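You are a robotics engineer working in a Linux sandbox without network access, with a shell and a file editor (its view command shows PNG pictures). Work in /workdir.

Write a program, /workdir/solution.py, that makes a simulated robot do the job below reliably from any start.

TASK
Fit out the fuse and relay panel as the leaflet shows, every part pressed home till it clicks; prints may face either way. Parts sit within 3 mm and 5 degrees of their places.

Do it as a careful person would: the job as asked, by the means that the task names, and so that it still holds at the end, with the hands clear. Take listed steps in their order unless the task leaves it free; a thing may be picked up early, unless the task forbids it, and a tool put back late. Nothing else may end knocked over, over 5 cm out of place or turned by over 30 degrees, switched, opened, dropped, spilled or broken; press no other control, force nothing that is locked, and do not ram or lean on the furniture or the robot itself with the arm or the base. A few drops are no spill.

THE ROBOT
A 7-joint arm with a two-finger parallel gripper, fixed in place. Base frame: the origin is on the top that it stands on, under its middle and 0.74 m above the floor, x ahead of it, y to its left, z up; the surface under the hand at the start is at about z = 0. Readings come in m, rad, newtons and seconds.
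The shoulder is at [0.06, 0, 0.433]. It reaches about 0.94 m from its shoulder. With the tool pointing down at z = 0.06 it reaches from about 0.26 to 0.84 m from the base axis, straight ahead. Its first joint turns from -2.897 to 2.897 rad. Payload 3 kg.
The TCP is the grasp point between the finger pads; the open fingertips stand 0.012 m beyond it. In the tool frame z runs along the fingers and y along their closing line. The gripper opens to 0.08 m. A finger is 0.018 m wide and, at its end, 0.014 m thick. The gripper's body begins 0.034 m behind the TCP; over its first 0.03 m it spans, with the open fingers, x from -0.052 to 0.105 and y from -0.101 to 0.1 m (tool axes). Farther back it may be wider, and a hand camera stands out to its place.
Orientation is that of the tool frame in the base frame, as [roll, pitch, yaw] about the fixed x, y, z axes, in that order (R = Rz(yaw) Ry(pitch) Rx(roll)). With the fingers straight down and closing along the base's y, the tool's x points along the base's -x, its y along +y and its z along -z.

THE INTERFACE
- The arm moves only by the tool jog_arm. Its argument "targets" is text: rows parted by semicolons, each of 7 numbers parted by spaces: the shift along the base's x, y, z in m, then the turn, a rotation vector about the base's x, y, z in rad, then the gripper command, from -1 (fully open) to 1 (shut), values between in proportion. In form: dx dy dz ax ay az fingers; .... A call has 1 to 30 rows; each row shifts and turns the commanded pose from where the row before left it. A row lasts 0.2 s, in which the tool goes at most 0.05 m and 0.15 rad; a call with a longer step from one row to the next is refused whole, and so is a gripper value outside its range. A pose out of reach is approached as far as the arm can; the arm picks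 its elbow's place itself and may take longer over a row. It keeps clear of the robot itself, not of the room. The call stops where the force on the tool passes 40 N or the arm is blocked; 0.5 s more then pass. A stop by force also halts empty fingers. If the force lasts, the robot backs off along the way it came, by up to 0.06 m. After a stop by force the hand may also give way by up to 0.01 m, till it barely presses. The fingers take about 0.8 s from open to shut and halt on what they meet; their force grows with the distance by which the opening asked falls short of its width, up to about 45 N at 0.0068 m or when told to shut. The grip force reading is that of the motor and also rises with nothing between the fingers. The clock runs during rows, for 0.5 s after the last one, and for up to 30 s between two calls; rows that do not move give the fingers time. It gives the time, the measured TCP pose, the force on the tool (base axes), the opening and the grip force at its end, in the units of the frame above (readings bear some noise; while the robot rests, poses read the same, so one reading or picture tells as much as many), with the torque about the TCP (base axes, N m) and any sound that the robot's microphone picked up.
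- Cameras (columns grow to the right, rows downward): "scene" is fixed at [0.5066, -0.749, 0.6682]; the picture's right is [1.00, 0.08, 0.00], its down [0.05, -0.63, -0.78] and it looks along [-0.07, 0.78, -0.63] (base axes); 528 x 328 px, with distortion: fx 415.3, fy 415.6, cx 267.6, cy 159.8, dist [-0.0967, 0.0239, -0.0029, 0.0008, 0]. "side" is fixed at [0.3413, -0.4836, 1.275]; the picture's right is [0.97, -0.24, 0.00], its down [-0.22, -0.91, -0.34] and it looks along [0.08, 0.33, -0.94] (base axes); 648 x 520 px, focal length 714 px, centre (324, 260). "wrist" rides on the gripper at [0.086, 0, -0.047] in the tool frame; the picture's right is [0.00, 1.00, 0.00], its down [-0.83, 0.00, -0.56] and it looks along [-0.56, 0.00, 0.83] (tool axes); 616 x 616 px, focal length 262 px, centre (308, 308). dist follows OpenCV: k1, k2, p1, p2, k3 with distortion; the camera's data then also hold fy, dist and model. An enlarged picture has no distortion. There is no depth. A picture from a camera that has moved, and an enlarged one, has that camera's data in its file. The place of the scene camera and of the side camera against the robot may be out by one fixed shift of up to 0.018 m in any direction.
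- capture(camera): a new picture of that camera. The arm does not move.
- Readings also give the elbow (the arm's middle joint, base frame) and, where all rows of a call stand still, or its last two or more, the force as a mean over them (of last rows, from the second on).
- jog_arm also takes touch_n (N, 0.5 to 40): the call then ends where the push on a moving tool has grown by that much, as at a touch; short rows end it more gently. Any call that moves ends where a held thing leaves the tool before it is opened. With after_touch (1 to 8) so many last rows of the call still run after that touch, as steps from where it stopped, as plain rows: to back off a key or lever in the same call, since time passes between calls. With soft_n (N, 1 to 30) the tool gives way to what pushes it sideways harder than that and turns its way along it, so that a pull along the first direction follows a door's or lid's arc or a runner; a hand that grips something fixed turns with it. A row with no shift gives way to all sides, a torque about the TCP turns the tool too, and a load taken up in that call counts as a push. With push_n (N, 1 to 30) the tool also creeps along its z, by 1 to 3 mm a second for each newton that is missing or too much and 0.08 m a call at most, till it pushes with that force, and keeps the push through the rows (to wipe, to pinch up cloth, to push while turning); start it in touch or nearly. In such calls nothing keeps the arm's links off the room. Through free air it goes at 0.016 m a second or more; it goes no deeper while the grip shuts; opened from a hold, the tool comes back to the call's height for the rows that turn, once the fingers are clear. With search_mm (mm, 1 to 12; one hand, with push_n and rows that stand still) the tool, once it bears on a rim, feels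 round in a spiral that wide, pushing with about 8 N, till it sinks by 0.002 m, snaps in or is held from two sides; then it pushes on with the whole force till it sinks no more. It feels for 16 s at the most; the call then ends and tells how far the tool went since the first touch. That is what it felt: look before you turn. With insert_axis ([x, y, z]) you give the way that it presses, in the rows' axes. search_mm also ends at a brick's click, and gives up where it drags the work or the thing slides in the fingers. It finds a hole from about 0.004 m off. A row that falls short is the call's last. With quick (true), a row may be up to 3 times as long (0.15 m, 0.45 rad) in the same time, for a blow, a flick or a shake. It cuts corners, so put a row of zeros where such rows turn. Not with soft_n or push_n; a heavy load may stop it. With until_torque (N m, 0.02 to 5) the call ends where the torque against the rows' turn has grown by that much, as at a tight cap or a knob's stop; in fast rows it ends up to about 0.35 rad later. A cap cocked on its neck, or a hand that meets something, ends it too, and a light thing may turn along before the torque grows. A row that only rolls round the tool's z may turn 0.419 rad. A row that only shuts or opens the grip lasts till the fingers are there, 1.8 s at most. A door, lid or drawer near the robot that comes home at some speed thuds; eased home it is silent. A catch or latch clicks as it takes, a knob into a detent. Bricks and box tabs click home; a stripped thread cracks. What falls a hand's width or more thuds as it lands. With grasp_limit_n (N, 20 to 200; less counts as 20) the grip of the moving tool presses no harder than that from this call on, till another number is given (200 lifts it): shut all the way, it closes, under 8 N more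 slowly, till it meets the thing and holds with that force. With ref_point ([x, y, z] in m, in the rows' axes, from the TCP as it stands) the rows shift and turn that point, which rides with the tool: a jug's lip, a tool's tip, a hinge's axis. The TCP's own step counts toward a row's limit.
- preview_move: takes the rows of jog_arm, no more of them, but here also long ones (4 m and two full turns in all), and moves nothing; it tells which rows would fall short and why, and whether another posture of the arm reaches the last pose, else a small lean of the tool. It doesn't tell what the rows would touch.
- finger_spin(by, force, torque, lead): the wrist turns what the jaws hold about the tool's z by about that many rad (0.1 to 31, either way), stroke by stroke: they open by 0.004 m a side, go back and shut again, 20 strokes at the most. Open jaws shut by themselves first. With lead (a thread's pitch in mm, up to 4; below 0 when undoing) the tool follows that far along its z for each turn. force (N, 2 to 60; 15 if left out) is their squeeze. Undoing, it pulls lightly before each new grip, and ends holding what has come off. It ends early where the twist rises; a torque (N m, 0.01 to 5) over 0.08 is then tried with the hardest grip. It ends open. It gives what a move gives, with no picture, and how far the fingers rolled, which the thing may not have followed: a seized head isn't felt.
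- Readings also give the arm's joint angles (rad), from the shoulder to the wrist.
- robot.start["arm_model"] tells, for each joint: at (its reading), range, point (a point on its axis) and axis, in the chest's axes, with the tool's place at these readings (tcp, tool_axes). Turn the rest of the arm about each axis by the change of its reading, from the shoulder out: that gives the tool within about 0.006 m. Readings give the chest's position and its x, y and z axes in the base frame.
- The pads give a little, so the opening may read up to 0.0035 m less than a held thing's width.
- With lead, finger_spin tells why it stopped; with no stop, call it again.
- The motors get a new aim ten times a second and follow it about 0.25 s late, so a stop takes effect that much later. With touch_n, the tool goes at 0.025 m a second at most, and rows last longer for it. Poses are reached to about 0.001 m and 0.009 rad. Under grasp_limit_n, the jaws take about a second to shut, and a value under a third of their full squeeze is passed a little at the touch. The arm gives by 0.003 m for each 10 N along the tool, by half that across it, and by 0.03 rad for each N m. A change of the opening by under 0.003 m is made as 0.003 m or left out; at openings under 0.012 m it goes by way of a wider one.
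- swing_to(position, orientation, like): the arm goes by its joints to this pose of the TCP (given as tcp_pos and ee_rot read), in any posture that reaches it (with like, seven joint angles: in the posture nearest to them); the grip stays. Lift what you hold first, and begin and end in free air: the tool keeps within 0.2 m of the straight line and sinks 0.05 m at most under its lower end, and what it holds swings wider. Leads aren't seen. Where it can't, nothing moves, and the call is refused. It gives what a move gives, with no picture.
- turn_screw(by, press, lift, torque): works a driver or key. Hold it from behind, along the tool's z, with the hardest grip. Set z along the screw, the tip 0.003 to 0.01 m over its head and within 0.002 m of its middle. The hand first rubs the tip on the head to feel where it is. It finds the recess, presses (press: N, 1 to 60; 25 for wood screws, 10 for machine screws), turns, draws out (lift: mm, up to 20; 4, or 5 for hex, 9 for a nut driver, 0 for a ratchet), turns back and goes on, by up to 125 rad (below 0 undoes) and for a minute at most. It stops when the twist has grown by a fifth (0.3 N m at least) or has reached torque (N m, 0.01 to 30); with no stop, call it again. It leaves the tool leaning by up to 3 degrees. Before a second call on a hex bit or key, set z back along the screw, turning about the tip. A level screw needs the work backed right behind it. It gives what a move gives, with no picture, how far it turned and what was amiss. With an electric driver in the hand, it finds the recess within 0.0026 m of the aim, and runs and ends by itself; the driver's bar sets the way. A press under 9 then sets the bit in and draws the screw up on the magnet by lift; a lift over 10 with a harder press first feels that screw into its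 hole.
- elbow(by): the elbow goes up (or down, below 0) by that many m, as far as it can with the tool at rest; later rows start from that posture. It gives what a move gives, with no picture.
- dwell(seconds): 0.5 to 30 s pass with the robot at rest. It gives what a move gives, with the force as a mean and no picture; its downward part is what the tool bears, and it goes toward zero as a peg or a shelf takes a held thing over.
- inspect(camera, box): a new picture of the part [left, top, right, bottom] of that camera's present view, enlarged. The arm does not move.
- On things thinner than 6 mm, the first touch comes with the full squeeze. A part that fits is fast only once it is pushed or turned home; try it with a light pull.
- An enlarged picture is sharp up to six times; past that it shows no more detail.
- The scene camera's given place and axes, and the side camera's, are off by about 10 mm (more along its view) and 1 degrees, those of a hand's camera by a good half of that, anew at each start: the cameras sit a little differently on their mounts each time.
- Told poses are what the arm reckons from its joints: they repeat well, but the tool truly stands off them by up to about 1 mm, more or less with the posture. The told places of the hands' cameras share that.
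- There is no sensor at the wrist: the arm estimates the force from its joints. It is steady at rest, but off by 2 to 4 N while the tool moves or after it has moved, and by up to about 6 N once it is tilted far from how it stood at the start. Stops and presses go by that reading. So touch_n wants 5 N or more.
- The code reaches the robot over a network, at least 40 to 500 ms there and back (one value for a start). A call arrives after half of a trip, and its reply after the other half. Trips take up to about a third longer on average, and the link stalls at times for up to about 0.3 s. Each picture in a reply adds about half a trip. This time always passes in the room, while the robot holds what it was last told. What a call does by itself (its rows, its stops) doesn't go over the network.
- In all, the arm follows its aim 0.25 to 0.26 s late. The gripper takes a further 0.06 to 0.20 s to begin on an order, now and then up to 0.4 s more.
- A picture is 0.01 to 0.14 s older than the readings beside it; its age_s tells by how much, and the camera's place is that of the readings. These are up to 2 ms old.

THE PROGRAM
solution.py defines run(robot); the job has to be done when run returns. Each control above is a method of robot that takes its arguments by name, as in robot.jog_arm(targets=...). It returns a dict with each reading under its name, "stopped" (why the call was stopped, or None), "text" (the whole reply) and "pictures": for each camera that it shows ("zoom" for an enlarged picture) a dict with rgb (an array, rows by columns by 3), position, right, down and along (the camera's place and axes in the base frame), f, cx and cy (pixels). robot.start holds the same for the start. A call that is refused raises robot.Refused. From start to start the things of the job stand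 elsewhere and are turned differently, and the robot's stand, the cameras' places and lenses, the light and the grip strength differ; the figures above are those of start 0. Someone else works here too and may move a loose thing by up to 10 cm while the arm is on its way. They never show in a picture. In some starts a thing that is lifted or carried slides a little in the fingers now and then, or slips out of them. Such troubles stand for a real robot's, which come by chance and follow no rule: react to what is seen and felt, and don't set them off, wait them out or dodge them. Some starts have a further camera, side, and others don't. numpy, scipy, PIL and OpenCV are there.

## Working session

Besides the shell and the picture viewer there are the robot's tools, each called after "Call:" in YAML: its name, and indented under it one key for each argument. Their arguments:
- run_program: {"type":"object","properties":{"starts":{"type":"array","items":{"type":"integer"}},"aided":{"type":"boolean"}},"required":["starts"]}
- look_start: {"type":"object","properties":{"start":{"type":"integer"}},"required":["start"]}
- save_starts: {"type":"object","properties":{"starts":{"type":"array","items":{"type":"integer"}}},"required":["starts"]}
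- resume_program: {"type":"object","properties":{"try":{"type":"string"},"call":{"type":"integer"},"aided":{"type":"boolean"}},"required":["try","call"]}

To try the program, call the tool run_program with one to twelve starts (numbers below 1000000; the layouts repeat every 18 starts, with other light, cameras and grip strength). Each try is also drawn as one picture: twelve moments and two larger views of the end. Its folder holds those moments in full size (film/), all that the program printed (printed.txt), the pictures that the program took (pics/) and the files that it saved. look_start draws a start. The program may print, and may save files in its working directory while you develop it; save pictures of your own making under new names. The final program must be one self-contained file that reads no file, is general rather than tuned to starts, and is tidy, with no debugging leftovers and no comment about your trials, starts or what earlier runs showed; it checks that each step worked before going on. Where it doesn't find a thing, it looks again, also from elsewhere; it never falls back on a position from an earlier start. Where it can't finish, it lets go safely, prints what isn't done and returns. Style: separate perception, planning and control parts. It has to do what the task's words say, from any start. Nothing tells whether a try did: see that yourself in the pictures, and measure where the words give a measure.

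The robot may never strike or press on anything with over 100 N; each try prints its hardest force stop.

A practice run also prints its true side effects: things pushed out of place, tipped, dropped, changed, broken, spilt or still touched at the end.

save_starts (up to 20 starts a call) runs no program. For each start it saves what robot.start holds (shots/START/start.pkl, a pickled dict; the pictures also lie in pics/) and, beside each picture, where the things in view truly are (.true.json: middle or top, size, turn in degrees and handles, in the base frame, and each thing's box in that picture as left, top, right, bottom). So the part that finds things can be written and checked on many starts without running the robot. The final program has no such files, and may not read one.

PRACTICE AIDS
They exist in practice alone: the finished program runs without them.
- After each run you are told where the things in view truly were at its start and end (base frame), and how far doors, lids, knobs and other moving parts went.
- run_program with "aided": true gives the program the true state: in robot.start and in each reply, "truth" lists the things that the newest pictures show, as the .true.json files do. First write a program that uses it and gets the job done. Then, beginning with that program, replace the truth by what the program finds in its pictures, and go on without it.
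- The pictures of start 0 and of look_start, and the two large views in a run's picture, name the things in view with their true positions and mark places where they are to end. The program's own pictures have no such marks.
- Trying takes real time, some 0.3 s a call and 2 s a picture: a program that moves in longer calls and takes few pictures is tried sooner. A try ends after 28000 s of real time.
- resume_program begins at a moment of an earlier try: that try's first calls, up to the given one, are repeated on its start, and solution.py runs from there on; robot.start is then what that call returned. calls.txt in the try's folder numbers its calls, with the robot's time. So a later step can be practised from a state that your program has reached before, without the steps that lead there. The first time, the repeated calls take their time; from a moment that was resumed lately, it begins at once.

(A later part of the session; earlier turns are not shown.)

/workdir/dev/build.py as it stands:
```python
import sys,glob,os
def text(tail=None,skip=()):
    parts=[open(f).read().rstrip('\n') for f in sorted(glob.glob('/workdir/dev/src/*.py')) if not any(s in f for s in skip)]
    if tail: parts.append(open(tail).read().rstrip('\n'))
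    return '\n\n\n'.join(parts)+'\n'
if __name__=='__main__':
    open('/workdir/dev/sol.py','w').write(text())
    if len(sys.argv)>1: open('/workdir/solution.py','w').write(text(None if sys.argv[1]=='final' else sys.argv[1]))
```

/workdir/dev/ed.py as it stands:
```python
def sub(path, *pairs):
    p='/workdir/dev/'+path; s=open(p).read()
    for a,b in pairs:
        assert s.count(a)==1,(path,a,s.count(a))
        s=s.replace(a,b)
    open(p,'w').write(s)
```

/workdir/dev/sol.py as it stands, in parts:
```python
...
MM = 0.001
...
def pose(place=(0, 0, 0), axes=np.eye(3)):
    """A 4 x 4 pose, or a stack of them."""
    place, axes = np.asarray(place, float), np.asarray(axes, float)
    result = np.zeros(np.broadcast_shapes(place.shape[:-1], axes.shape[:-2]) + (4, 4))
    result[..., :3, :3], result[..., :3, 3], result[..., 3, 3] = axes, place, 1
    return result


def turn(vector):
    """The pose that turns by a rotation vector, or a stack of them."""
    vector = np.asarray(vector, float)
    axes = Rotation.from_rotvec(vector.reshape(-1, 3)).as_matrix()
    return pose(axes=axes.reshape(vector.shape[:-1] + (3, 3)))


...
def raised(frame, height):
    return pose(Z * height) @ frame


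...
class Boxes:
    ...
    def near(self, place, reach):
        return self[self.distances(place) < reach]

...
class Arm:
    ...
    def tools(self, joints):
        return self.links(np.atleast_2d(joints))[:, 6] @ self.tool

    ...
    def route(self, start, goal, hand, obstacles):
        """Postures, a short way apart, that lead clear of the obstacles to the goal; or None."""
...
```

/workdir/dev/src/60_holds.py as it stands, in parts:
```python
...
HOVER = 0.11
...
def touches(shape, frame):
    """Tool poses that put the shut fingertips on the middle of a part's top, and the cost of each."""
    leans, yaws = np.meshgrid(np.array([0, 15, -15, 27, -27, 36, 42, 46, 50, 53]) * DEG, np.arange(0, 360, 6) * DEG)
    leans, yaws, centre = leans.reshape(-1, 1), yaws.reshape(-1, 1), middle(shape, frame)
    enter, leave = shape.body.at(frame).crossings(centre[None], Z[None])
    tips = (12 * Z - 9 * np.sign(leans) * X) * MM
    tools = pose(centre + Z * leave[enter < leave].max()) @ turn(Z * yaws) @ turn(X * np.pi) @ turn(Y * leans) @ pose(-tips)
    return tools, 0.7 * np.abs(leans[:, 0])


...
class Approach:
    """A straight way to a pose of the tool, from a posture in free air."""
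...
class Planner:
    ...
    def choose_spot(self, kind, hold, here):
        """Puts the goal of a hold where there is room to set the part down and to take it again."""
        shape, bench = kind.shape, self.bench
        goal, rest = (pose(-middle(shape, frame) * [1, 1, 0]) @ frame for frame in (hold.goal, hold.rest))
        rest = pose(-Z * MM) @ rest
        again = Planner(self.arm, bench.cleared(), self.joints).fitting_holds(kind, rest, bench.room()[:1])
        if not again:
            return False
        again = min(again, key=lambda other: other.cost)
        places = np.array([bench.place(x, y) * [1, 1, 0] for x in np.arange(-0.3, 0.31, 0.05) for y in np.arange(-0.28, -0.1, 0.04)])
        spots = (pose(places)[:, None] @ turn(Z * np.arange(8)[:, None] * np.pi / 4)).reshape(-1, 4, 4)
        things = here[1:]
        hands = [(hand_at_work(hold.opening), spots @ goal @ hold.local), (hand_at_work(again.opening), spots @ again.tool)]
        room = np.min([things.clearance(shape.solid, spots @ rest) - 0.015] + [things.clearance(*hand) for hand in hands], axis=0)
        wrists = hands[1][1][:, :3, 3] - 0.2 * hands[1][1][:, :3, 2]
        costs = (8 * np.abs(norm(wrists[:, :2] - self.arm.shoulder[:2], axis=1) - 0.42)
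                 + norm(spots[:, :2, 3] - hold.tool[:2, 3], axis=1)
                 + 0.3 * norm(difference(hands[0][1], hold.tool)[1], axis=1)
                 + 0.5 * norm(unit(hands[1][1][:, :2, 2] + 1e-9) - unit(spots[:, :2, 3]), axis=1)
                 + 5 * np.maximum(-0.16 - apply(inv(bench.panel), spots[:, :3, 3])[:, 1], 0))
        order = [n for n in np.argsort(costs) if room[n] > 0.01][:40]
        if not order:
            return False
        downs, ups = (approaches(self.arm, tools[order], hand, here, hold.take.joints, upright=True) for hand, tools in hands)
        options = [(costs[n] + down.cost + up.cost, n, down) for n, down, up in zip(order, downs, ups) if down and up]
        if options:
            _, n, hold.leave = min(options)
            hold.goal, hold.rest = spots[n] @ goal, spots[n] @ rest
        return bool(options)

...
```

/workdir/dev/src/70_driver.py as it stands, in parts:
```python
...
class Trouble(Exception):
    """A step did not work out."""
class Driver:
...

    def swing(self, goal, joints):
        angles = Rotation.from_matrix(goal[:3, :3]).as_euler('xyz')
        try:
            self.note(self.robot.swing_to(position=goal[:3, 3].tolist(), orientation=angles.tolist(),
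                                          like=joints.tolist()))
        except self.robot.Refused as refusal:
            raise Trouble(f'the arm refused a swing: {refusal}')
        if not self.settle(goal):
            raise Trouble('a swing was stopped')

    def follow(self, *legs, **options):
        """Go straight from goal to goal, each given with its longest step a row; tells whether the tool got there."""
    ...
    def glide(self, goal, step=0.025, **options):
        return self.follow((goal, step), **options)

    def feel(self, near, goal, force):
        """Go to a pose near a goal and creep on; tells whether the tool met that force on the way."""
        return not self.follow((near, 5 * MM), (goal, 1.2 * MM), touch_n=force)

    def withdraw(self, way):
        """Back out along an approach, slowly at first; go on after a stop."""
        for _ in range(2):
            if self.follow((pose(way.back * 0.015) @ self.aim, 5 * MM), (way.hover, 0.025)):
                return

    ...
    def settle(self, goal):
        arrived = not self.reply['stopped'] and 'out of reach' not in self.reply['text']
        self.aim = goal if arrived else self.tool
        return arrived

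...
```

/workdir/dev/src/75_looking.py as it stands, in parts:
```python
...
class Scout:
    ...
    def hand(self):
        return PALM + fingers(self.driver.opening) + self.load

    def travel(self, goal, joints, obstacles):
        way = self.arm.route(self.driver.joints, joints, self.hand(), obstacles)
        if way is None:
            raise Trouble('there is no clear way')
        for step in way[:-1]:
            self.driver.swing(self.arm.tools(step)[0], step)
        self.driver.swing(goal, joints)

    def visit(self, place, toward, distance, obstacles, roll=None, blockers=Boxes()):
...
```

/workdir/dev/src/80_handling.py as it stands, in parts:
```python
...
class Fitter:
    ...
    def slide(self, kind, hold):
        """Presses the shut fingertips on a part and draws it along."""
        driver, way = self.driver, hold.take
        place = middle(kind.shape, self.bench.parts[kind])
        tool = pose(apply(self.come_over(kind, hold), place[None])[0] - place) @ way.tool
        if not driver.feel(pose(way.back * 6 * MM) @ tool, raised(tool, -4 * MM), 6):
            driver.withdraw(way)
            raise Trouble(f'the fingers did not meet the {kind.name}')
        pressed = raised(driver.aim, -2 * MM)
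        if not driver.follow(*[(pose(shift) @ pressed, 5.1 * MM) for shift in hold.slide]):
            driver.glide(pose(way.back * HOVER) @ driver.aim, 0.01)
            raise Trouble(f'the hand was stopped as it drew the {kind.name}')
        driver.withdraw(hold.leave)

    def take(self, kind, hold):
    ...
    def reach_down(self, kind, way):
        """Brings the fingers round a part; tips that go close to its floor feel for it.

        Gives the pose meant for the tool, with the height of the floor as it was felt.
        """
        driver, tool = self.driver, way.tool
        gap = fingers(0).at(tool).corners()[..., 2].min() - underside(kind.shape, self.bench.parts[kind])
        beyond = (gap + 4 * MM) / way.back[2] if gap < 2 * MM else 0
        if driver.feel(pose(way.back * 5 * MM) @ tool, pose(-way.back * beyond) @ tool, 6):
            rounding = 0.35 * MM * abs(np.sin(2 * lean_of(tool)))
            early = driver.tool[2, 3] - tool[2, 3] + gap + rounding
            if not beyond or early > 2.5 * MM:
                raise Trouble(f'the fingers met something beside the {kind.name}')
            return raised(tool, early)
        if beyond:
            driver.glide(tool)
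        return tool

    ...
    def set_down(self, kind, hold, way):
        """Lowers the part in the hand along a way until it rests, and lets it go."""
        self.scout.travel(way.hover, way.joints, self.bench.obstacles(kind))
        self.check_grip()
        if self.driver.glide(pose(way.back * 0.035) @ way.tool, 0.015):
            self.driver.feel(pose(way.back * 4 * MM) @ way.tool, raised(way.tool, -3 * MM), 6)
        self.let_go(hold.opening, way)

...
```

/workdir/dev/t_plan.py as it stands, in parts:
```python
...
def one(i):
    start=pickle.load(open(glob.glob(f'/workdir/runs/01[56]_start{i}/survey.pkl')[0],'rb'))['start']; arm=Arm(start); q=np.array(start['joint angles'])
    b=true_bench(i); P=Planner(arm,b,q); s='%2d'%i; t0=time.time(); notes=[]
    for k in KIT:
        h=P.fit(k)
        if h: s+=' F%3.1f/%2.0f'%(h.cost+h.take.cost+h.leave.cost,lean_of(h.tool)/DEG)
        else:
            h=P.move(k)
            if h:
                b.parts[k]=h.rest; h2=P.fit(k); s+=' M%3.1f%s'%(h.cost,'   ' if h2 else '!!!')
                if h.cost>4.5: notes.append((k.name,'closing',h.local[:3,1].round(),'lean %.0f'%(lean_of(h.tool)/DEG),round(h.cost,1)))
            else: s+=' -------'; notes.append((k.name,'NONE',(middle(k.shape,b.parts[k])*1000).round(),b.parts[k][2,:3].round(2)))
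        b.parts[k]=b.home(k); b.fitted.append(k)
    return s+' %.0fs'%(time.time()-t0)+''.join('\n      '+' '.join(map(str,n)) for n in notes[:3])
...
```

```bash
cd /workdir/dev && python3 - <<'E'
from ed import sub
sub('src/70_driver.py',
('''    def swing(self, goal, joints):
        angles''','''    def swing(self, goal, joints):
        """Go by the joints to a pose; tells whether the arm took the order."""
        angles'''),
('''        except self.robot.Refused as refusal:
            raise Trouble(f'the arm refused a swing: {refusal}')
        if not self.settle(goal):
            raise Trouble('a swing was stopped')
''','''        except self.robot.Refused:
            return False
        if not self.settle(goal):
            raise Trouble('a swing was stopped')
        return True
'''),
('''    def withdraw(self, way):
''','''    def touch(self, near, goal):
        """Feel for a light touch; an early one is tried again, since the force reading wavers as the arm sets off."""
        met = self.feel(near, goal, 6)
        return self.feel(near, goal, 8) if met and self.tool[2, 3] > near[2, 3] - 2 * MM else met

    def withdraw(self, way):
'''))
sub('src/75_looking.py',
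('''        way = self.arm.route(self.driver.joints, joints, self.hand(), obstacles)
        if way is None:
            raise Trouble('there is no clear way')
        for step in way[:-1]:
            self.driver.swing(self.arm.tools(step)[0], step)
        self.driver.swing(goal, joints)
''','''        """Swings to a posture; a leg that the arm will not swing is followed with the tool."""
        driver = self.driver
        way = self.arm.route(driver.joints, joints, self.hand(), obstacles)
        if way is None:
            raise Trouble('there is no clear way')
        for step, tool in zip(way, [*self.arm.tools(way)[:-1], goal]):
            if not driver.swing(tool, step):
                between = self.arm.tools(np.linspace(driver.joints, step, 8)[1:-1])
                if not driver.follow(*[(one, 0.025) for one in (*between, tool)]):
                    raise Trouble('the arm did not get through')
'''))
sub('src/60_holds.py',
('''    """Tool poses that put the shut fingertips on the middle of a part's top, and the cost of each."""
''','''    """Tool poses that put the shut fingertips on a part's top, and the cost of each.

    Leaning fingers reach past the middle, so that the part does not tip as they draw it.
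    """
'''),
('''    tools = pose(centre + Z * leave[enter < leave].max()) @ turn(Z * yaws) @ turn(X * np.pi) @ turn(Y * leans) @ pose(-tips)
    return tools, 0.7 * np.abs(leans[:, 0])
''','''    past = pose(X * np.sign(leans) * (0.35 * shape.size.min() + 1.2 * MM))
    tops = pose(centre + Z * leave[enter < leave].max()) @ turn(Z * yaws) @ past
    return tops @ turn(X * np.pi) @ turn(Y * leans) @ pose(-tips), 0.7 * np.abs(leans[:, 0])
'''),
("+ 5 * np.maximum(-0.16 - apply","+ 12 * np.maximum(-0.18 - apply"))
sub('src/80_handling.py',
('''        """Presses the shut fingertips on a part and draws it along."""
''','''        """Presses the shut fingertips on a part and draws it along, until they are there or sink off it."""
'''),
('''        if not driver.feel(pose(way.back * 6 * MM) @ tool, raised(tool, -4 * MM), 6):
            driver.withdraw(way)
            raise Trouble(f'the fingers did not meet the {kind.name}')
        pressed = raised(driver.aim, -2 * MM)
        if not driver.follow(*[(pose(shift) @ pressed, 5.1 * MM) for shift in hold.slide]):
            driver.glide(pose(way.back * HOVER) @ driver.aim, 0.01)
            raise Trouble(f'the hand was stopped as it drew the {kind.name}')
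        driver.withdraw(hold.leave)
''','''        if not driver.touch(raised(tool, 4 * MM), raised(tool, -4 * MM)):
            driver.withdraw(way)
            raise Trouble(f'the fingers did not meet the {kind.name}')
        pressed = raised(driver.aim, -2.5 * MM)
        for leg in np.array_split(hold.slide, len(hold.slide) // 2):
            if not driver.follow(*[(pose(shift) @ pressed, 5.1 * MM) for shift in leg]) or (
                    driver.tool[2, 3] < pressed[2, 3] + 0.5 * MM):
                hold.rest = pose(leg[0] - hold.slide[-1] - 0.6 * (leg[-1] - leg[0])) @ hold.rest
                hover = pose(way.back * HOVER) @ driver.aim
                return driver.withdraw(Approach(driver.aim, hover, driver.joints, 0))
        driver.withdraw(hold.leave)
'''),
("if driver.feel(pose(way.back * 5 * MM) @ tool, pose(-way.back * beyond) @ tool, 6):","if driver.touch(pose(way.back * 5 * MM) @ tool, pose(-way.back * beyond) @ tool):"),
("self.driver.feel(pose(way.back * 4 * MM) @ way.tool, raised(way.tool, -3 * MM), 6)","self.driver.touch(pose(way.back * 4 * MM) @ way.tool, raised(way.tool, -3 * MM))"))
E
python3 build.py; OMP_NUM_THREADS=1 timeout 500 python3 t_drag.py | cut -c1-120; sed -i 's/h=P.move(k)/h=P.move(k,(0,15))/' t_plan.py;  OMP_NUM_THREADS=1 timeout 500 python3 t_plan.py
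```

```text
== (1, '20')
  drag cost -0.2+0.2 lean 27 z [ 0.23 -0.39 -0.89] shift ([[0.0, 0.0], [0.0, 10.0], [0.0, 20.0], [0.0, 30.0], [10.0, 40.
  FIT
== (2, '20')
  hindrances ['fuse cover', 'ignition unit'] 2s
   shift fuse cover width 33
  hindrances ['ignition unit'] 2s
   shift ignition unit width 46
  move cost 3.9 lean 0  0s
== (4, '15')
  drag cost -0.4+0.9 lean 36 z [ 0.58  0.06 -0.81] shift ([[0.0, 0.0], [-30.0, 0.0], [-60.0, 0.0], [-90.0, 0.0], [-120.0
  FIT
== (5, '30')
  move cost 4.3 lean 42  0s
== (6, 'fuse')
  drag cost -0.8+0.1 lean 0 z [ 0.  0. -1.] shift ([[0.0, 0.0], [-10.0, 20.0], [-30.0, 40.0], [-50.0, 60.0], [-70.0, 70.
  FIT
== (7, '20')
  drag cost -0.2+0.6 lean 46 z [-0.22 -0.68 -0.69] shift ([[0.0, 0.0], [-20.0, 20.0], [-20.0, 40.0], [-20.0, 60.0], [-20
  move cost 1.7 lean 0  0s
== (15, '10')
  drag cost -0.5+0.5 lean 27 z [ 0.41  0.18 -0.89] shift ([[0.0, 0.0], [-10.0, 0.0], [-20.0, 0.0], [-30.0, 0.0], [-40.0,
  move cost 1.7 lean 0  0s
== (17, '30')
  drag cost -0.3+0.1 lean 42 z [-0.14 -0.65 -0.74] shift ([[0.0, 0.0], [0.0, 10.0], [0.0, 20.0], [0.0, 30.0], [0.0, 40.0
  FIT
 0 M1.7    F4.6/47 M3.8    M4.0    M1.7    F4.6/52 F1.5/ 0 M1.2    M0.9    M0.9    M0.9    F3.2/44 F2.8/52 8s
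 1 ------- F4.6/44 M1.7    F3.8/52 M3.9    F3.8/52 F1.2/ 0 M0.9    M3.3    M0.7    M0.7    M4.2    M1.9    8s
      20 A fuse NONE [126. 296.  10.] [0.   1.   0.04]
 2 ------- M2.2    M1.7    F4.2/52 F4.4/44 F4.9/44 F2.0/10 M1.1    M1.1    M1.3    M1.0    M2.6    M2.0    9s
      20 A fuse NONE [534. 239.   3.] [0.   1.   0.04]
 3 M1.7    ------- M1.7    M3.9    M2.8    M1.7    F0.9/ 0 M0.8    M0.7    M1.4    F1.9/47 F3.0/44 M3.4    8s
      10 A fuse NONE [339. 236.  10.] [-0.    1.    0.04]
 4 M1.7    M1.7    F3.8/47 ------- M2.6    M1.7    M3.1    M1.5    M1.2    M3.6    M0.8    M0.9    M2.9    10s
      15 A fuse NONE [882. 105.   2.] [0.   1.   0.04]
 5 M2.6    M1.7    M1.7    M3.9    M2.9    M4.3    F1.7/30 M2.3    M1.0    F1.4/44 M0.7    M2.1    M1.8    8s
 6 M1.7    M3.9    F4.3/47 M3.6    M5.0    F3.7/52 ------- F1.7/44 M1.6    F1.3/52 M1.1    F3.1/44 F2.6/52 9s
      7.5 A fuse closing [-1. -0. -0.] lean 10 5.0
      fuse cover NONE [578.   4.  14.] [0.03 0.11 0.99]
 7 ------- F4.8/52 M4.4    F3.5/52 M3.4    M1.7    ------- M1.2    M0.7    M3.0    M0.7    M6.0    M5.1    11s
      20 A fuse NONE [150. 225.   3.] [0.   1.   0.04]
      fuse cover NONE [386. 468.  10.] [ 0. -0.  1.]
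      diode block closing [0. 0. 1.] lean 42 6.0
 8 M1.7    M1.7    M3.9    M1.7    M2.6    M1.7    F1.3/15 M1.1    M2.6    M1.3    M4.0    M2.0    M3.3    10s
 9 M1.7    M1.7    F4.1/44 F3.4/52 M2.6    M4.7    F1.7/15 M1.4    M3.4    M1.0    M1.0    M1.5    M1.8    10s
      30 A fuse closing [-1. -0. -0.] lean 15 4.7
10 M3.8    F4.3/44 M5.0    M1.7    F3.5/52 M4.7    F0.9/ 0 M0.8    M1.8    M1.8    M1.0    M1.3    M2.1    8s
      5 A fuse closing [0. 0. 1.] lean 0 5.0
      30 A fuse closing [0. 0. 1.] lean 30 4.7
11 M3.9    M1.7    M1.7    M2.2    M1.7    M1.7    F1.0/ 7 M2.1    F4.7/44 M3.5    F1.8/44 F3.1/44 M1.8    7s
12 M1.7    F5.0/44 M1.7    M1.7    M1.7    M4.1    F2.2/45 M0.7    M0.9    M0.7    M0.7    M3.7    M1.8    9s
13 F4.2/47 M1.7    F4.8/47 M2.6    F5.7/44 M2.6    F2.5/15 M4.1    M0.8    M0.7    M0.8    M2.0    M1.8    8s
14 M1.7    M5.2    M1.7    M3.9    M1.7    M1.7    F1.7/15 M1.2    M1.2    M0.7    F1.9/52 M0.9    F2.7/52 8s
      10 A fuse closing [1. 0. 0.] lean 52 5.2
15 F3.6/47 ------- M4.1    M1.7    F4.5/52 M1.7    F1.4/ 0 M1.0    M0.7    M1.3    M1.3    F3.0/52 M1.8    9s
      10 A fuse NONE [788. 368.   2.] [-0.    1.    0.04]
16 M1.7    M1.7    M2.6    M1.9    M4.8    M1.9    F1.0/ 0 M3.6    M1.9    M2.7    M0.9    M0.9    M1.8    9s
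      7.5 A fuse closing [0. 0. 1.] lean 0 4.8
17 M1.7    M3.9    M1.7    M3.3    M1.7    ------- F1.3/15 M1.1    M0.7    F1.3/52 F1.8/50 M1.3    M1.8    8s
      30 A fuse NONE [-22. 258.   2.] [-0.    1.    0.04]
```

```bash
cd /workdir/dev && python3 build.py tail.py
```

```text
(no output)
```

Call:
run_program:
  starts: [1,2,3,4,6,7]
  aided: true

```text
start 1: the program ran to its end; ended at 1206 s after 763 calls; force stops 6, the hardest at 40 N; side effects: none; picture: runs/026_start1/film.png
truly, at the start (base frame, m): five amp fuse middle [0.084, 0.334, 0.01], turned 122.0 degrees; ten amp fuse middle [0.174, 0.435, 0.002], turned 30.0 degrees; twenty amp fuse middle [0.128, 0.295, 0.01], turned -25.0 degrees; fifteen amp fuse middle [0.091, 0.453, 0.002], turned 32.0 degrees; seven and a half amp fuse middle [0.242, 0.116, 0.002], turned -99.0 degrees; thirty amp fuse middle [0.406, 0.179, 0.002], turned 153.0 degrees; starter relay middle [0.59, 0.304, 0.012], turned 34.0 degrees; lamp relay middle [0.278, 0.399, 0.01], turned 128.0 degrees; flasher unit middle [0.606, 0.405, 0.013], turned 173.0 degrees; ignition unit middle [0.525, 0.416, 0.011], turned 162.0 degrees; diode block middle [0.53, 0.344, 0.007], turned -17.0 degrees; test port bung middle [0.657, 0.328, 0.009], turned 48.0 degrees; fuse cover middle [0.391, 0.448, 0.01], turned -133.0 degrees; freeze spray can middle [-0.1, 0.66, 0.103], turned 8.0 degrees; fuse parts board middle [0.16, 0.3, 0.009], turned 0.0 degrees; leaflet middle [0.403, 0.617, 0.133], turned 0.0 degrees
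truly, at the end (base frame, m): five amp fuse middle [0.327, 0.307, 0.04], turned 180.0 degrees; ten amp fuse middle [0.346, 0.308, 0.039], turned -180.0 degrees; twenty amp fuse middle [0.365, 0.308, 0.039], turned -180.0 degrees; fifteen amp fuse middle [0.384, 0.307, 0.04], turned 0.0 degrees; seven and a half amp fuse middle [0.403, 0.307, 0.04], turned 0.0 degrees; thirty amp fuse middle [0.422, 0.307, 0.04], turned 0.0 degrees; starter relay middle [0.329, 0.358, 0.044], turned 0.0 degrees; lamp relay middle [0.367, 0.358, 0.044], turned 0.0 degrees; flasher unit middle [0.406, 0.358, 0.047], turned 0.0 degrees; ignition unit middle [0.459, 0.358, 0.051], turned -180.0 degrees; diode block middle [0.452, 0.31, 0.043], turned 180.0 degrees; test port bung middle [0.479, 0.31, 0.037], turned -63.0 degrees; fuse cover middle [0.374, 0.307, 0.044], turned -180.0 degrees; relay parts board middle [0.601, 0.21, 0.01], turned 22.0 degrees; leaflet middle [0.403, 0.617, 0.133], turned 0.0 degrees; fuse parts board middle [0.16, 0.303, 0.009], turned 0.0 degrees
Every part is pressed home.

start 2: the program ran to its end; ended at 1361 s after 754 calls; force stops 2, the hardest at 40 N; side effects: none; picture: runs/026_start2/film.png
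truly, at the start (base frame, m): five amp fuse middle [0.499, 0.366, 0.002], turned 66.0 degrees; ten amp fuse middle [0.67, 0.092, 0.002], turned 100.0 degrees; twenty amp fuse middle [0.532, 0.237, 0.002], turned -135.0 degrees; fifteen amp fuse middle [0.756, 0.279, 0.01], turned 37.0 degrees; seven and a half amp fuse middle [0.525, 0.333, 0.002], turned -152.0 degrees; thirty amp fuse middle [0.388, 0.184, 0.002], turned -8.0 degrees; starter relay middle [0.405, -0.11, 0.01], turned -146.0 degrees; lamp relay middle [0.342, 0.146, 0.01], turned 58.0 degrees; flasher unit middle [0.36, 0.048, 0.021], turned -36.0 degrees; ignition unit middle [0.55, 0.273, 0.016], turned 172.0 degrees; diode block middle [0.633, 0.023, 0.007], turned 175.0 degrees; test port bung middle [0.277, -0.091, 0.009], turned 41.0 degrees; fuse cover middle [0.463, 0.185, 0.015], turned 35.0 degrees
truly, at the end (base frame, m): five amp fuse middle [0.587, 0.223, 0.04], turned 45.0 degrees; ten amp fuse middle [0.574, 0.21, 0.04], turned 45.0 degrees; twenty amp fuse middle [0.561, 0.196, 0.04], turned 45.0 degrees; fifteen amp fuse middle [0.547, 0.183, 0.04], turned -135.0 degrees; seven and a half amp fuse middle [0.534, 0.169, 0.04], turned -135.0 degrees; thirty amp fuse middle [0.519, 0.157, 0.04], turned -135.0 degrees; starter relay middle [0.623, 0.187, 0.044], turned -135.0 degrees; lamp relay middle [0.596, 0.16, 0.044], turned -135.0 degrees; flasher unit middle [0.567, 0.132, 0.047], turned 46.0 degrees; ignition unit middle [0.53, 0.094, 0.051], turned -135.0 degrees; diode block middle [0.501, 0.133, 0.043], turned -138.0 degrees; test port bung middle [0.482, 0.114, 0.037], turned -124.0 degrees; fuse cover middle [0.553, 0.19, 0.044], turned 45.0 degrees; relay parts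 board middle [0.36, 0.007, 0.01], turned -134.0 degrees; leaflet middle [0.707, -0.098, 0.133], turned -135.0 degrees; fuse parts board middle [0.741, 0.327, 0.009], turned -148.0 degrees
Every part is pressed home.

start 3: the program ran to its end; ended at 1979 s after 1056 calls; force stops 2, the hardest at 40 N; side effects: none; picture: runs/026_start3/film.png
truly, at the start (base frame, m): five amp fuse middle [0.253, 0.255, 0.01], turned 36.0 degrees; ten amp fuse middle [0.341, 0.238, 0.01], turned 48.0 degrees; twenty amp fuse middle [0.563, 0.155, 0.002], turned -30.0 degrees; fifteen amp fuse middle [0.32, 0.391, 0.002], turned -138.0 degrees; seven and a half amp fuse middle [0.435, 0.41, 0.002], turned -129.0 degrees; thirty amp fuse middle [0.413, 0.13, 0.002], turned -28.0 degrees; starter relay middle [0.653, 0.35, 0.01], turned -48.0 degrees; lamp relay middle [0.323, 0.192, 0.01], turned -76.0 degrees; flasher unit middle [0.825, 0.224, 0.013], turned -121.0 degrees; ignition unit middle [0.837, 0.167, 0.011], turned -48.0 degrees; diode block middle [0.443, 0.08, 0.007], turned 164.0 degrees; test port bung middle [0.463, 0.372, 0.009], turned -85.0 degrees; fuse cover middle [0.143, 0.453, 0.01], turned -13.0 degrees; fuse parts board middle [0.196, 0.209, 0.009], turned -4.0 degrees; leaflet middle [0.451, 0.555, 0.133], turned -3.0 degrees
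truly, at the end (base frame, m): five amp fuse middle [0.377, 0.258, 0.039], turned 180.0 degrees; ten amp fuse middle [0.396, 0.258, 0.04], turned 180.0 degrees; twenty amp fuse middle [0.415, 0.257, 0.04], turned 180.0 degrees; fifteen amp fuse middle [0.434, 0.258, 0.039], turned 0.0 degrees; seven and a half amp fuse middle [0.453, 0.257, 0.04], turned 0.0 degrees; thirty amp fuse middle [0.472, 0.256, 0.039], turned 0.0 degrees; starter relay middle [0.378, 0.308, 0.044], turned 180.0 degrees; lamp relay middle [0.417, 0.308, 0.044], turned 0.0 degrees; flasher unit middle [0.51, -0.049, 0.013], turned -119.0 degrees; ignition unit middle [0.509, 0.308, 0.051], turned 179.0 degrees; diode block middle [0.502, 0.26, 0.043], turned -177.0 degrees; test port bung middle [0.529, 0.26, 0.036], turned 161.0 degrees; fuse cover middle [0.425, 0.257, 0.044], turned 0.0 degrees; relay parts board middle [0.69, 0.25, 0.01], turned 0.0 degrees; leaflet middle [0.451, 0.555, 0.133], turned -3.0 degrees; fuse parts board middle [0.196, 0.209, 0.009], turned -4.0 degrees
The flasher unit is left out: the fingers did not meet the flasher unit.
Not fitted: flasher unit.

start 4: the program ran to its end; ended at 1562 s after 801 calls; force stops 1, the hardest at 40 N; side effects: none; picture: runs/026_start4/film.png
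truly, at the start (base frame, m): five amp fuse middle [0.6, 0.18, 0.002], turned -161.0 degrees; ten amp fuse middle [0.797, -0.11, 0.002], turned 39.0 degrees; twenty amp fuse middle [0.653, 0.088, 0.002], turned 167.0 degrees; fifteen amp fuse middle [0.883, 0.108, 0.002], turned 67.0 degrees; seven and a half amp fuse middle [0.725, -0.104, 0.002], turned 52.0 degrees; thirty amp fuse middle [0.726, 0.121, 0.002], turned -127.0 degrees; starter relay middle [0.278, 0.137, 0.01], turned -67.0 degrees; lamp relay middle [0.542, 0.079, 0.01], turned -72.0 degrees; flasher unit middle [0.193, 0.007, 0.013], turned -77.0 degrees; ignition unit middle [0.655, -0.109, 0.016], turned 8.0 degrees; diode block middle [0.555, 0.112, 0.007], turned -14.0 degrees; test port bung middle [0.231, 0.119, 0.009], turned 50.0 degrees; fuse cover middle [0.87, -0.088, 0.016], turned -80.0 degrees; relay parts board middle [0.31, 0.0, 0.01], turned -180.0 degrees
truly, at the end (base frame, m): five amp fuse middle [0.623, -0.007, 0.04], turned 0.0 degrees; ten amp fuse middle [0.604, -0.006, 0.04], turned 0.0 degrees; twenty amp fuse middle [0.585, -0.006, 0.04], turned 0.0 degrees; fifteen amp fuse middle [0.566, -0.007, 0.04], turned 180.0 degrees; seven and a half amp fuse middle [0.547, -0.007, 0.04], turned 180.0 degrees; thirty amp fuse middle [0.528, -0.006, 0.04], turned 180.0 degrees; starter relay middle [0.623, -0.058, 0.044], turned -180.0 degrees; lamp relay middle [0.585, -0.058, 0.044], turned 180.0 degrees; flasher unit middle [0.544, -0.058, 0.047], turned -1.0 degrees; ignition unit middle [0.491, -0.058, 0.051], turned 180.0 degrees; diode block middle [0.498, -0.01, 0.043], turned 180.0 degrees; test port bung middle [0.471, -0.01, 0.037], turned 117.0 degrees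; fuse cover middle [0.576, -0.007, 0.044], turned 1.0 degrees; relay parts board middle [0.31, 0.0, 0.01], turned -180.0 degrees; leaflet middle [0.614, -0.292, 0.133], turned -176.0 degrees; fuse parts board middle [0.79, 0.0, 0.009], turned 180.0 degrees
Every part is pressed home.

start 6: the program ran to its end; ended at 1330 s after 767 calls; force stops 2, the hardest at 40 N; side effects: none; picture: runs/026_start6/film.png
truly, at the start (base frame, m): five amp fuse middle [0.346, 0.255, 0.002], turned 12.0 degrees; ten amp fuse middle [0.3, -0.001, 0.002], turned -56.0 degrees; twenty amp fuse middle [0.392, 0.182, 0.002], turned 159.0 degrees; fifteen amp fuse middle [0.488, 0.11, 0.002], turned 7.0 degrees; seven and a half amp fuse middle [0.432, 0.042, 0.006], turned 142.0 degrees; thirty amp fuse middle [0.365, -0.09, 0.002], turned 78.0 degrees; starter relay middle [0.744, -0.341, 0.01], turned -68.0 degrees; lamp relay middle [0.569, -0.188, 0.013], turned 83.0 degrees; flasher unit middle [0.551, -0.254, 0.013], turned -126.0 degrees; ignition unit middle [0.679, -0.078, 0.011], turned -138.0 degrees; diode block middle [0.551, -0.381, 0.007], turned 161.0 degrees; test port bung middle [0.651, -0.391, 0.009], turned 31.0 degrees; fuse cover middle [0.578, 0.004, 0.015], turned 144.0 degrees; leaflet middle [0.632, 0.201, 0.133], turned -47.0 degrees; fuse parts board middle [0.325, 0.099, 0.009], turned -45.0 degrees; relay parts board middle [0.665, -0.24, 0.01], turned -45.0 degrees
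truly, at the end (base frame, m): five amp fuse middle [0.449, -0.014, 0.039], turned 135.0 degrees; ten amp fuse middle [0.462, -0.027, 0.04], turned 135.0 degrees; twenty amp fuse middle [0.475, -0.041, 0.04], turned 135.0 degrees; fifteen amp fuse middle [0.488, -0.055, 0.04], turned -45.0 degrees; seven and a half amp fuse middle [0.502, -0.068, 0.04], turned -45.0 degrees; thirty amp fuse middle [0.515, -0.082, 0.04], turned -45.0 degrees; starter relay middle [0.485, 0.021, 0.044], turned 135.0 degrees; lamp relay middle [0.512, -0.006, 0.044], turned 135.0 degrees; flasher unit middle [0.54, -0.034, 0.047], turned -45.0 degrees; ignition unit middle [0.578, -0.071, 0.051], turned 135.0 degrees; diode block middle [0.539, -0.1, 0.043], turned 134.0 degrees; test port bung middle [0.558, -0.12, 0.037], turned -77.0 degrees; fuse cover middle [0.482, -0.048, 0.044], turned -45.0 degrees; relay parts board middle [0.665, -0.24, 0.01], turned -45.0 degrees; leaflet middle [0.632, 0.201, 0.133], turned -47.0 degrees; fuse parts board middle [0.325, 0.099, 0.009], turned -45.0 degrees
Every part is pressed home.

start 7: the program ran to its end; ended at 1242 s after 751 calls; force stops 1, the hardest at 40 N; side effects: none; picture: runs/026_start7/film.png
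truly, at the start (base frame, m): five amp fuse middle [0.526, 0.414, 0.002], turned -141.0 degrees; ten amp fuse middle [0.433, 0.178, 0.002], turned 3.0 degrees; twenty amp fuse middle [0.148, 0.227, 0.002], turned 147.0 degrees; fifteen amp fuse middle [0.382, 0.093, 0.002], turned -152.0 degrees; seven and a half amp fuse middle [0.31, 0.286, 0.01], turned 37.0 degrees; thirty amp fuse middle [0.234, 0.462, 0.002], turned -136.0 degrees; starter relay middle [0.704, 0.115, 0.014], turned -176.0 degrees; lamp relay middle [0.574, 0.415, 0.01], turned -177.0 degrees; flasher unit middle [0.75, 0.419, 0.013], turned 97.0 degrees; ignition unit middle [0.744, 0.343, 0.023], turned -98.0 degrees; diode block middle [0.858, 0.237, 0.013], turned 66.0 degrees; test port bung middle [0.814, 0.364, 0.009], turned -122.0 degrees; fuse cover middle [0.386, 0.467, 0.01], turned 173.0 degrees; fuse parts board middle [0.271, 0.302, 0.009], turned 1.0 degrees; leaflet middle [0.451, 0.618, 0.133], turned 0.0 degrees; freeze spray can middle [0.0, 0.66, 0.103], turned 8.0 degrees
truly, at the end (base frame, m): five amp fuse middle [0.427, 0.307, 0.04], turned -180.0 degrees; ten amp fuse middle [0.446, 0.307, 0.04], turned 180.0 degrees; twenty amp fuse middle [0.465, 0.307, 0.04], turned 180.0 degrees; fifteen amp fuse middle [0.484, 0.306, 0.04], turned 0.0 degrees; seven and a half amp fuse middle [0.503, 0.307, 0.04], turned 0.0 degrees; thirty amp fuse middle [0.522, 0.307, 0.04], turned 0.0 degrees; starter relay middle [0.429, 0.358, 0.044], turned 180.0 degrees; lamp relay middle [0.467, 0.358, 0.044], turned -180.0 degrees; flasher unit middle [0.506, 0.358, 0.047], turned -1.0 degrees; ignition unit middle [0.559, 0.358, 0.051], turned 180.0 degrees; diode block middle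 [0.552, 0.31, 0.043], turned 179.0 degrees; test port bung middle [0.579, 0.31, 0.037], turned 93.0 degrees; fuse cover middle [0.475, 0.307, 0.044], turned -179.0 degrees; relay parts board middle [0.762, 0.221, 0.01], turned 31.0 degrees; leaflet middle [0.451, 0.618, 0.133], turned 0.0 degrees; fuse parts board middle [0.271, 0.302, 0.009], turned 1.0 degrees
Every part is pressed home.
```

```bash
cd /workdir; ls; ls runs 2>/dev/null | tail -20; cat dev/brief.py; wc -l dev/src/*.py
```

```text
dev
log.txt
pics
runs
shots
solution.py
start0
019_start0
019_start12
019_start8
020_start0
021_start12
022_start12
023_start1
023_start17
023_start4
023_start5
023_start6
023_start7
024_start7
025_start17
026_start1
026_start2
026_start3
026_start4
026_start6
026_start7
import sys,re,glob
def brief(run,only=None):
    out=[]
    for l in open(f'/workdir/runs/{run}/log.txt'):
        l=l.rstrip(); l=re.sub(r"(, )?'stops so far[^']*'(, )?",'',l)
        if l.endswith('[]') and 'missing' not in l: continue
        l=re.sub(r'^\[ *\d+ +\d+\] ','',l); l=re.sub(r' +',' ',l).replace('[ ','[').replace('-0. ','0 ').replace('. ',' ').replace('.]',']')
        if only and not re.search(only,l): continue
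        out.append(l[:170])
    return out
if __name__=='__main__':
    only=sys.argv[2] if len(sys.argv)>2 else None
    lo,hi=(int(sys.argv[3]),int(sys.argv[4])) if len(sys.argv)>4 else (0,10**9)
    for d in sorted(glob.glob('/workdir/runs/'+sys.argv[1])):
        print('==',d.split('/')[-1])
        for l in brief(d.split('/')[-1],only):
            m=re.match(r'#(\d+)',l)
            if m and not lo<=int(m.group(1))<=hi: continue
            print(l)
    15 dev/src/00_head.py
   148 dev/src/10_geometry.py
    75 dev/src/15_shape.py
   104 dev/src/20_kit.py
   159 dev/src/30_view.py
   119 dev/src/32_scene.py
   250 dev/src/34_fit.py
   141 dev/src/36_survey.py
    51 dev/src/40_bench.py
   143 dev/src/50_arm.py
    42 dev/src/55_views.py
   330 dev/src/60_holds.py
   109 dev/src/70_driver.py
   195 dev/src/75_looking.py
   248 dev/src/80_handling.py
    26 dev/src/90_job.py
  2155 total
```

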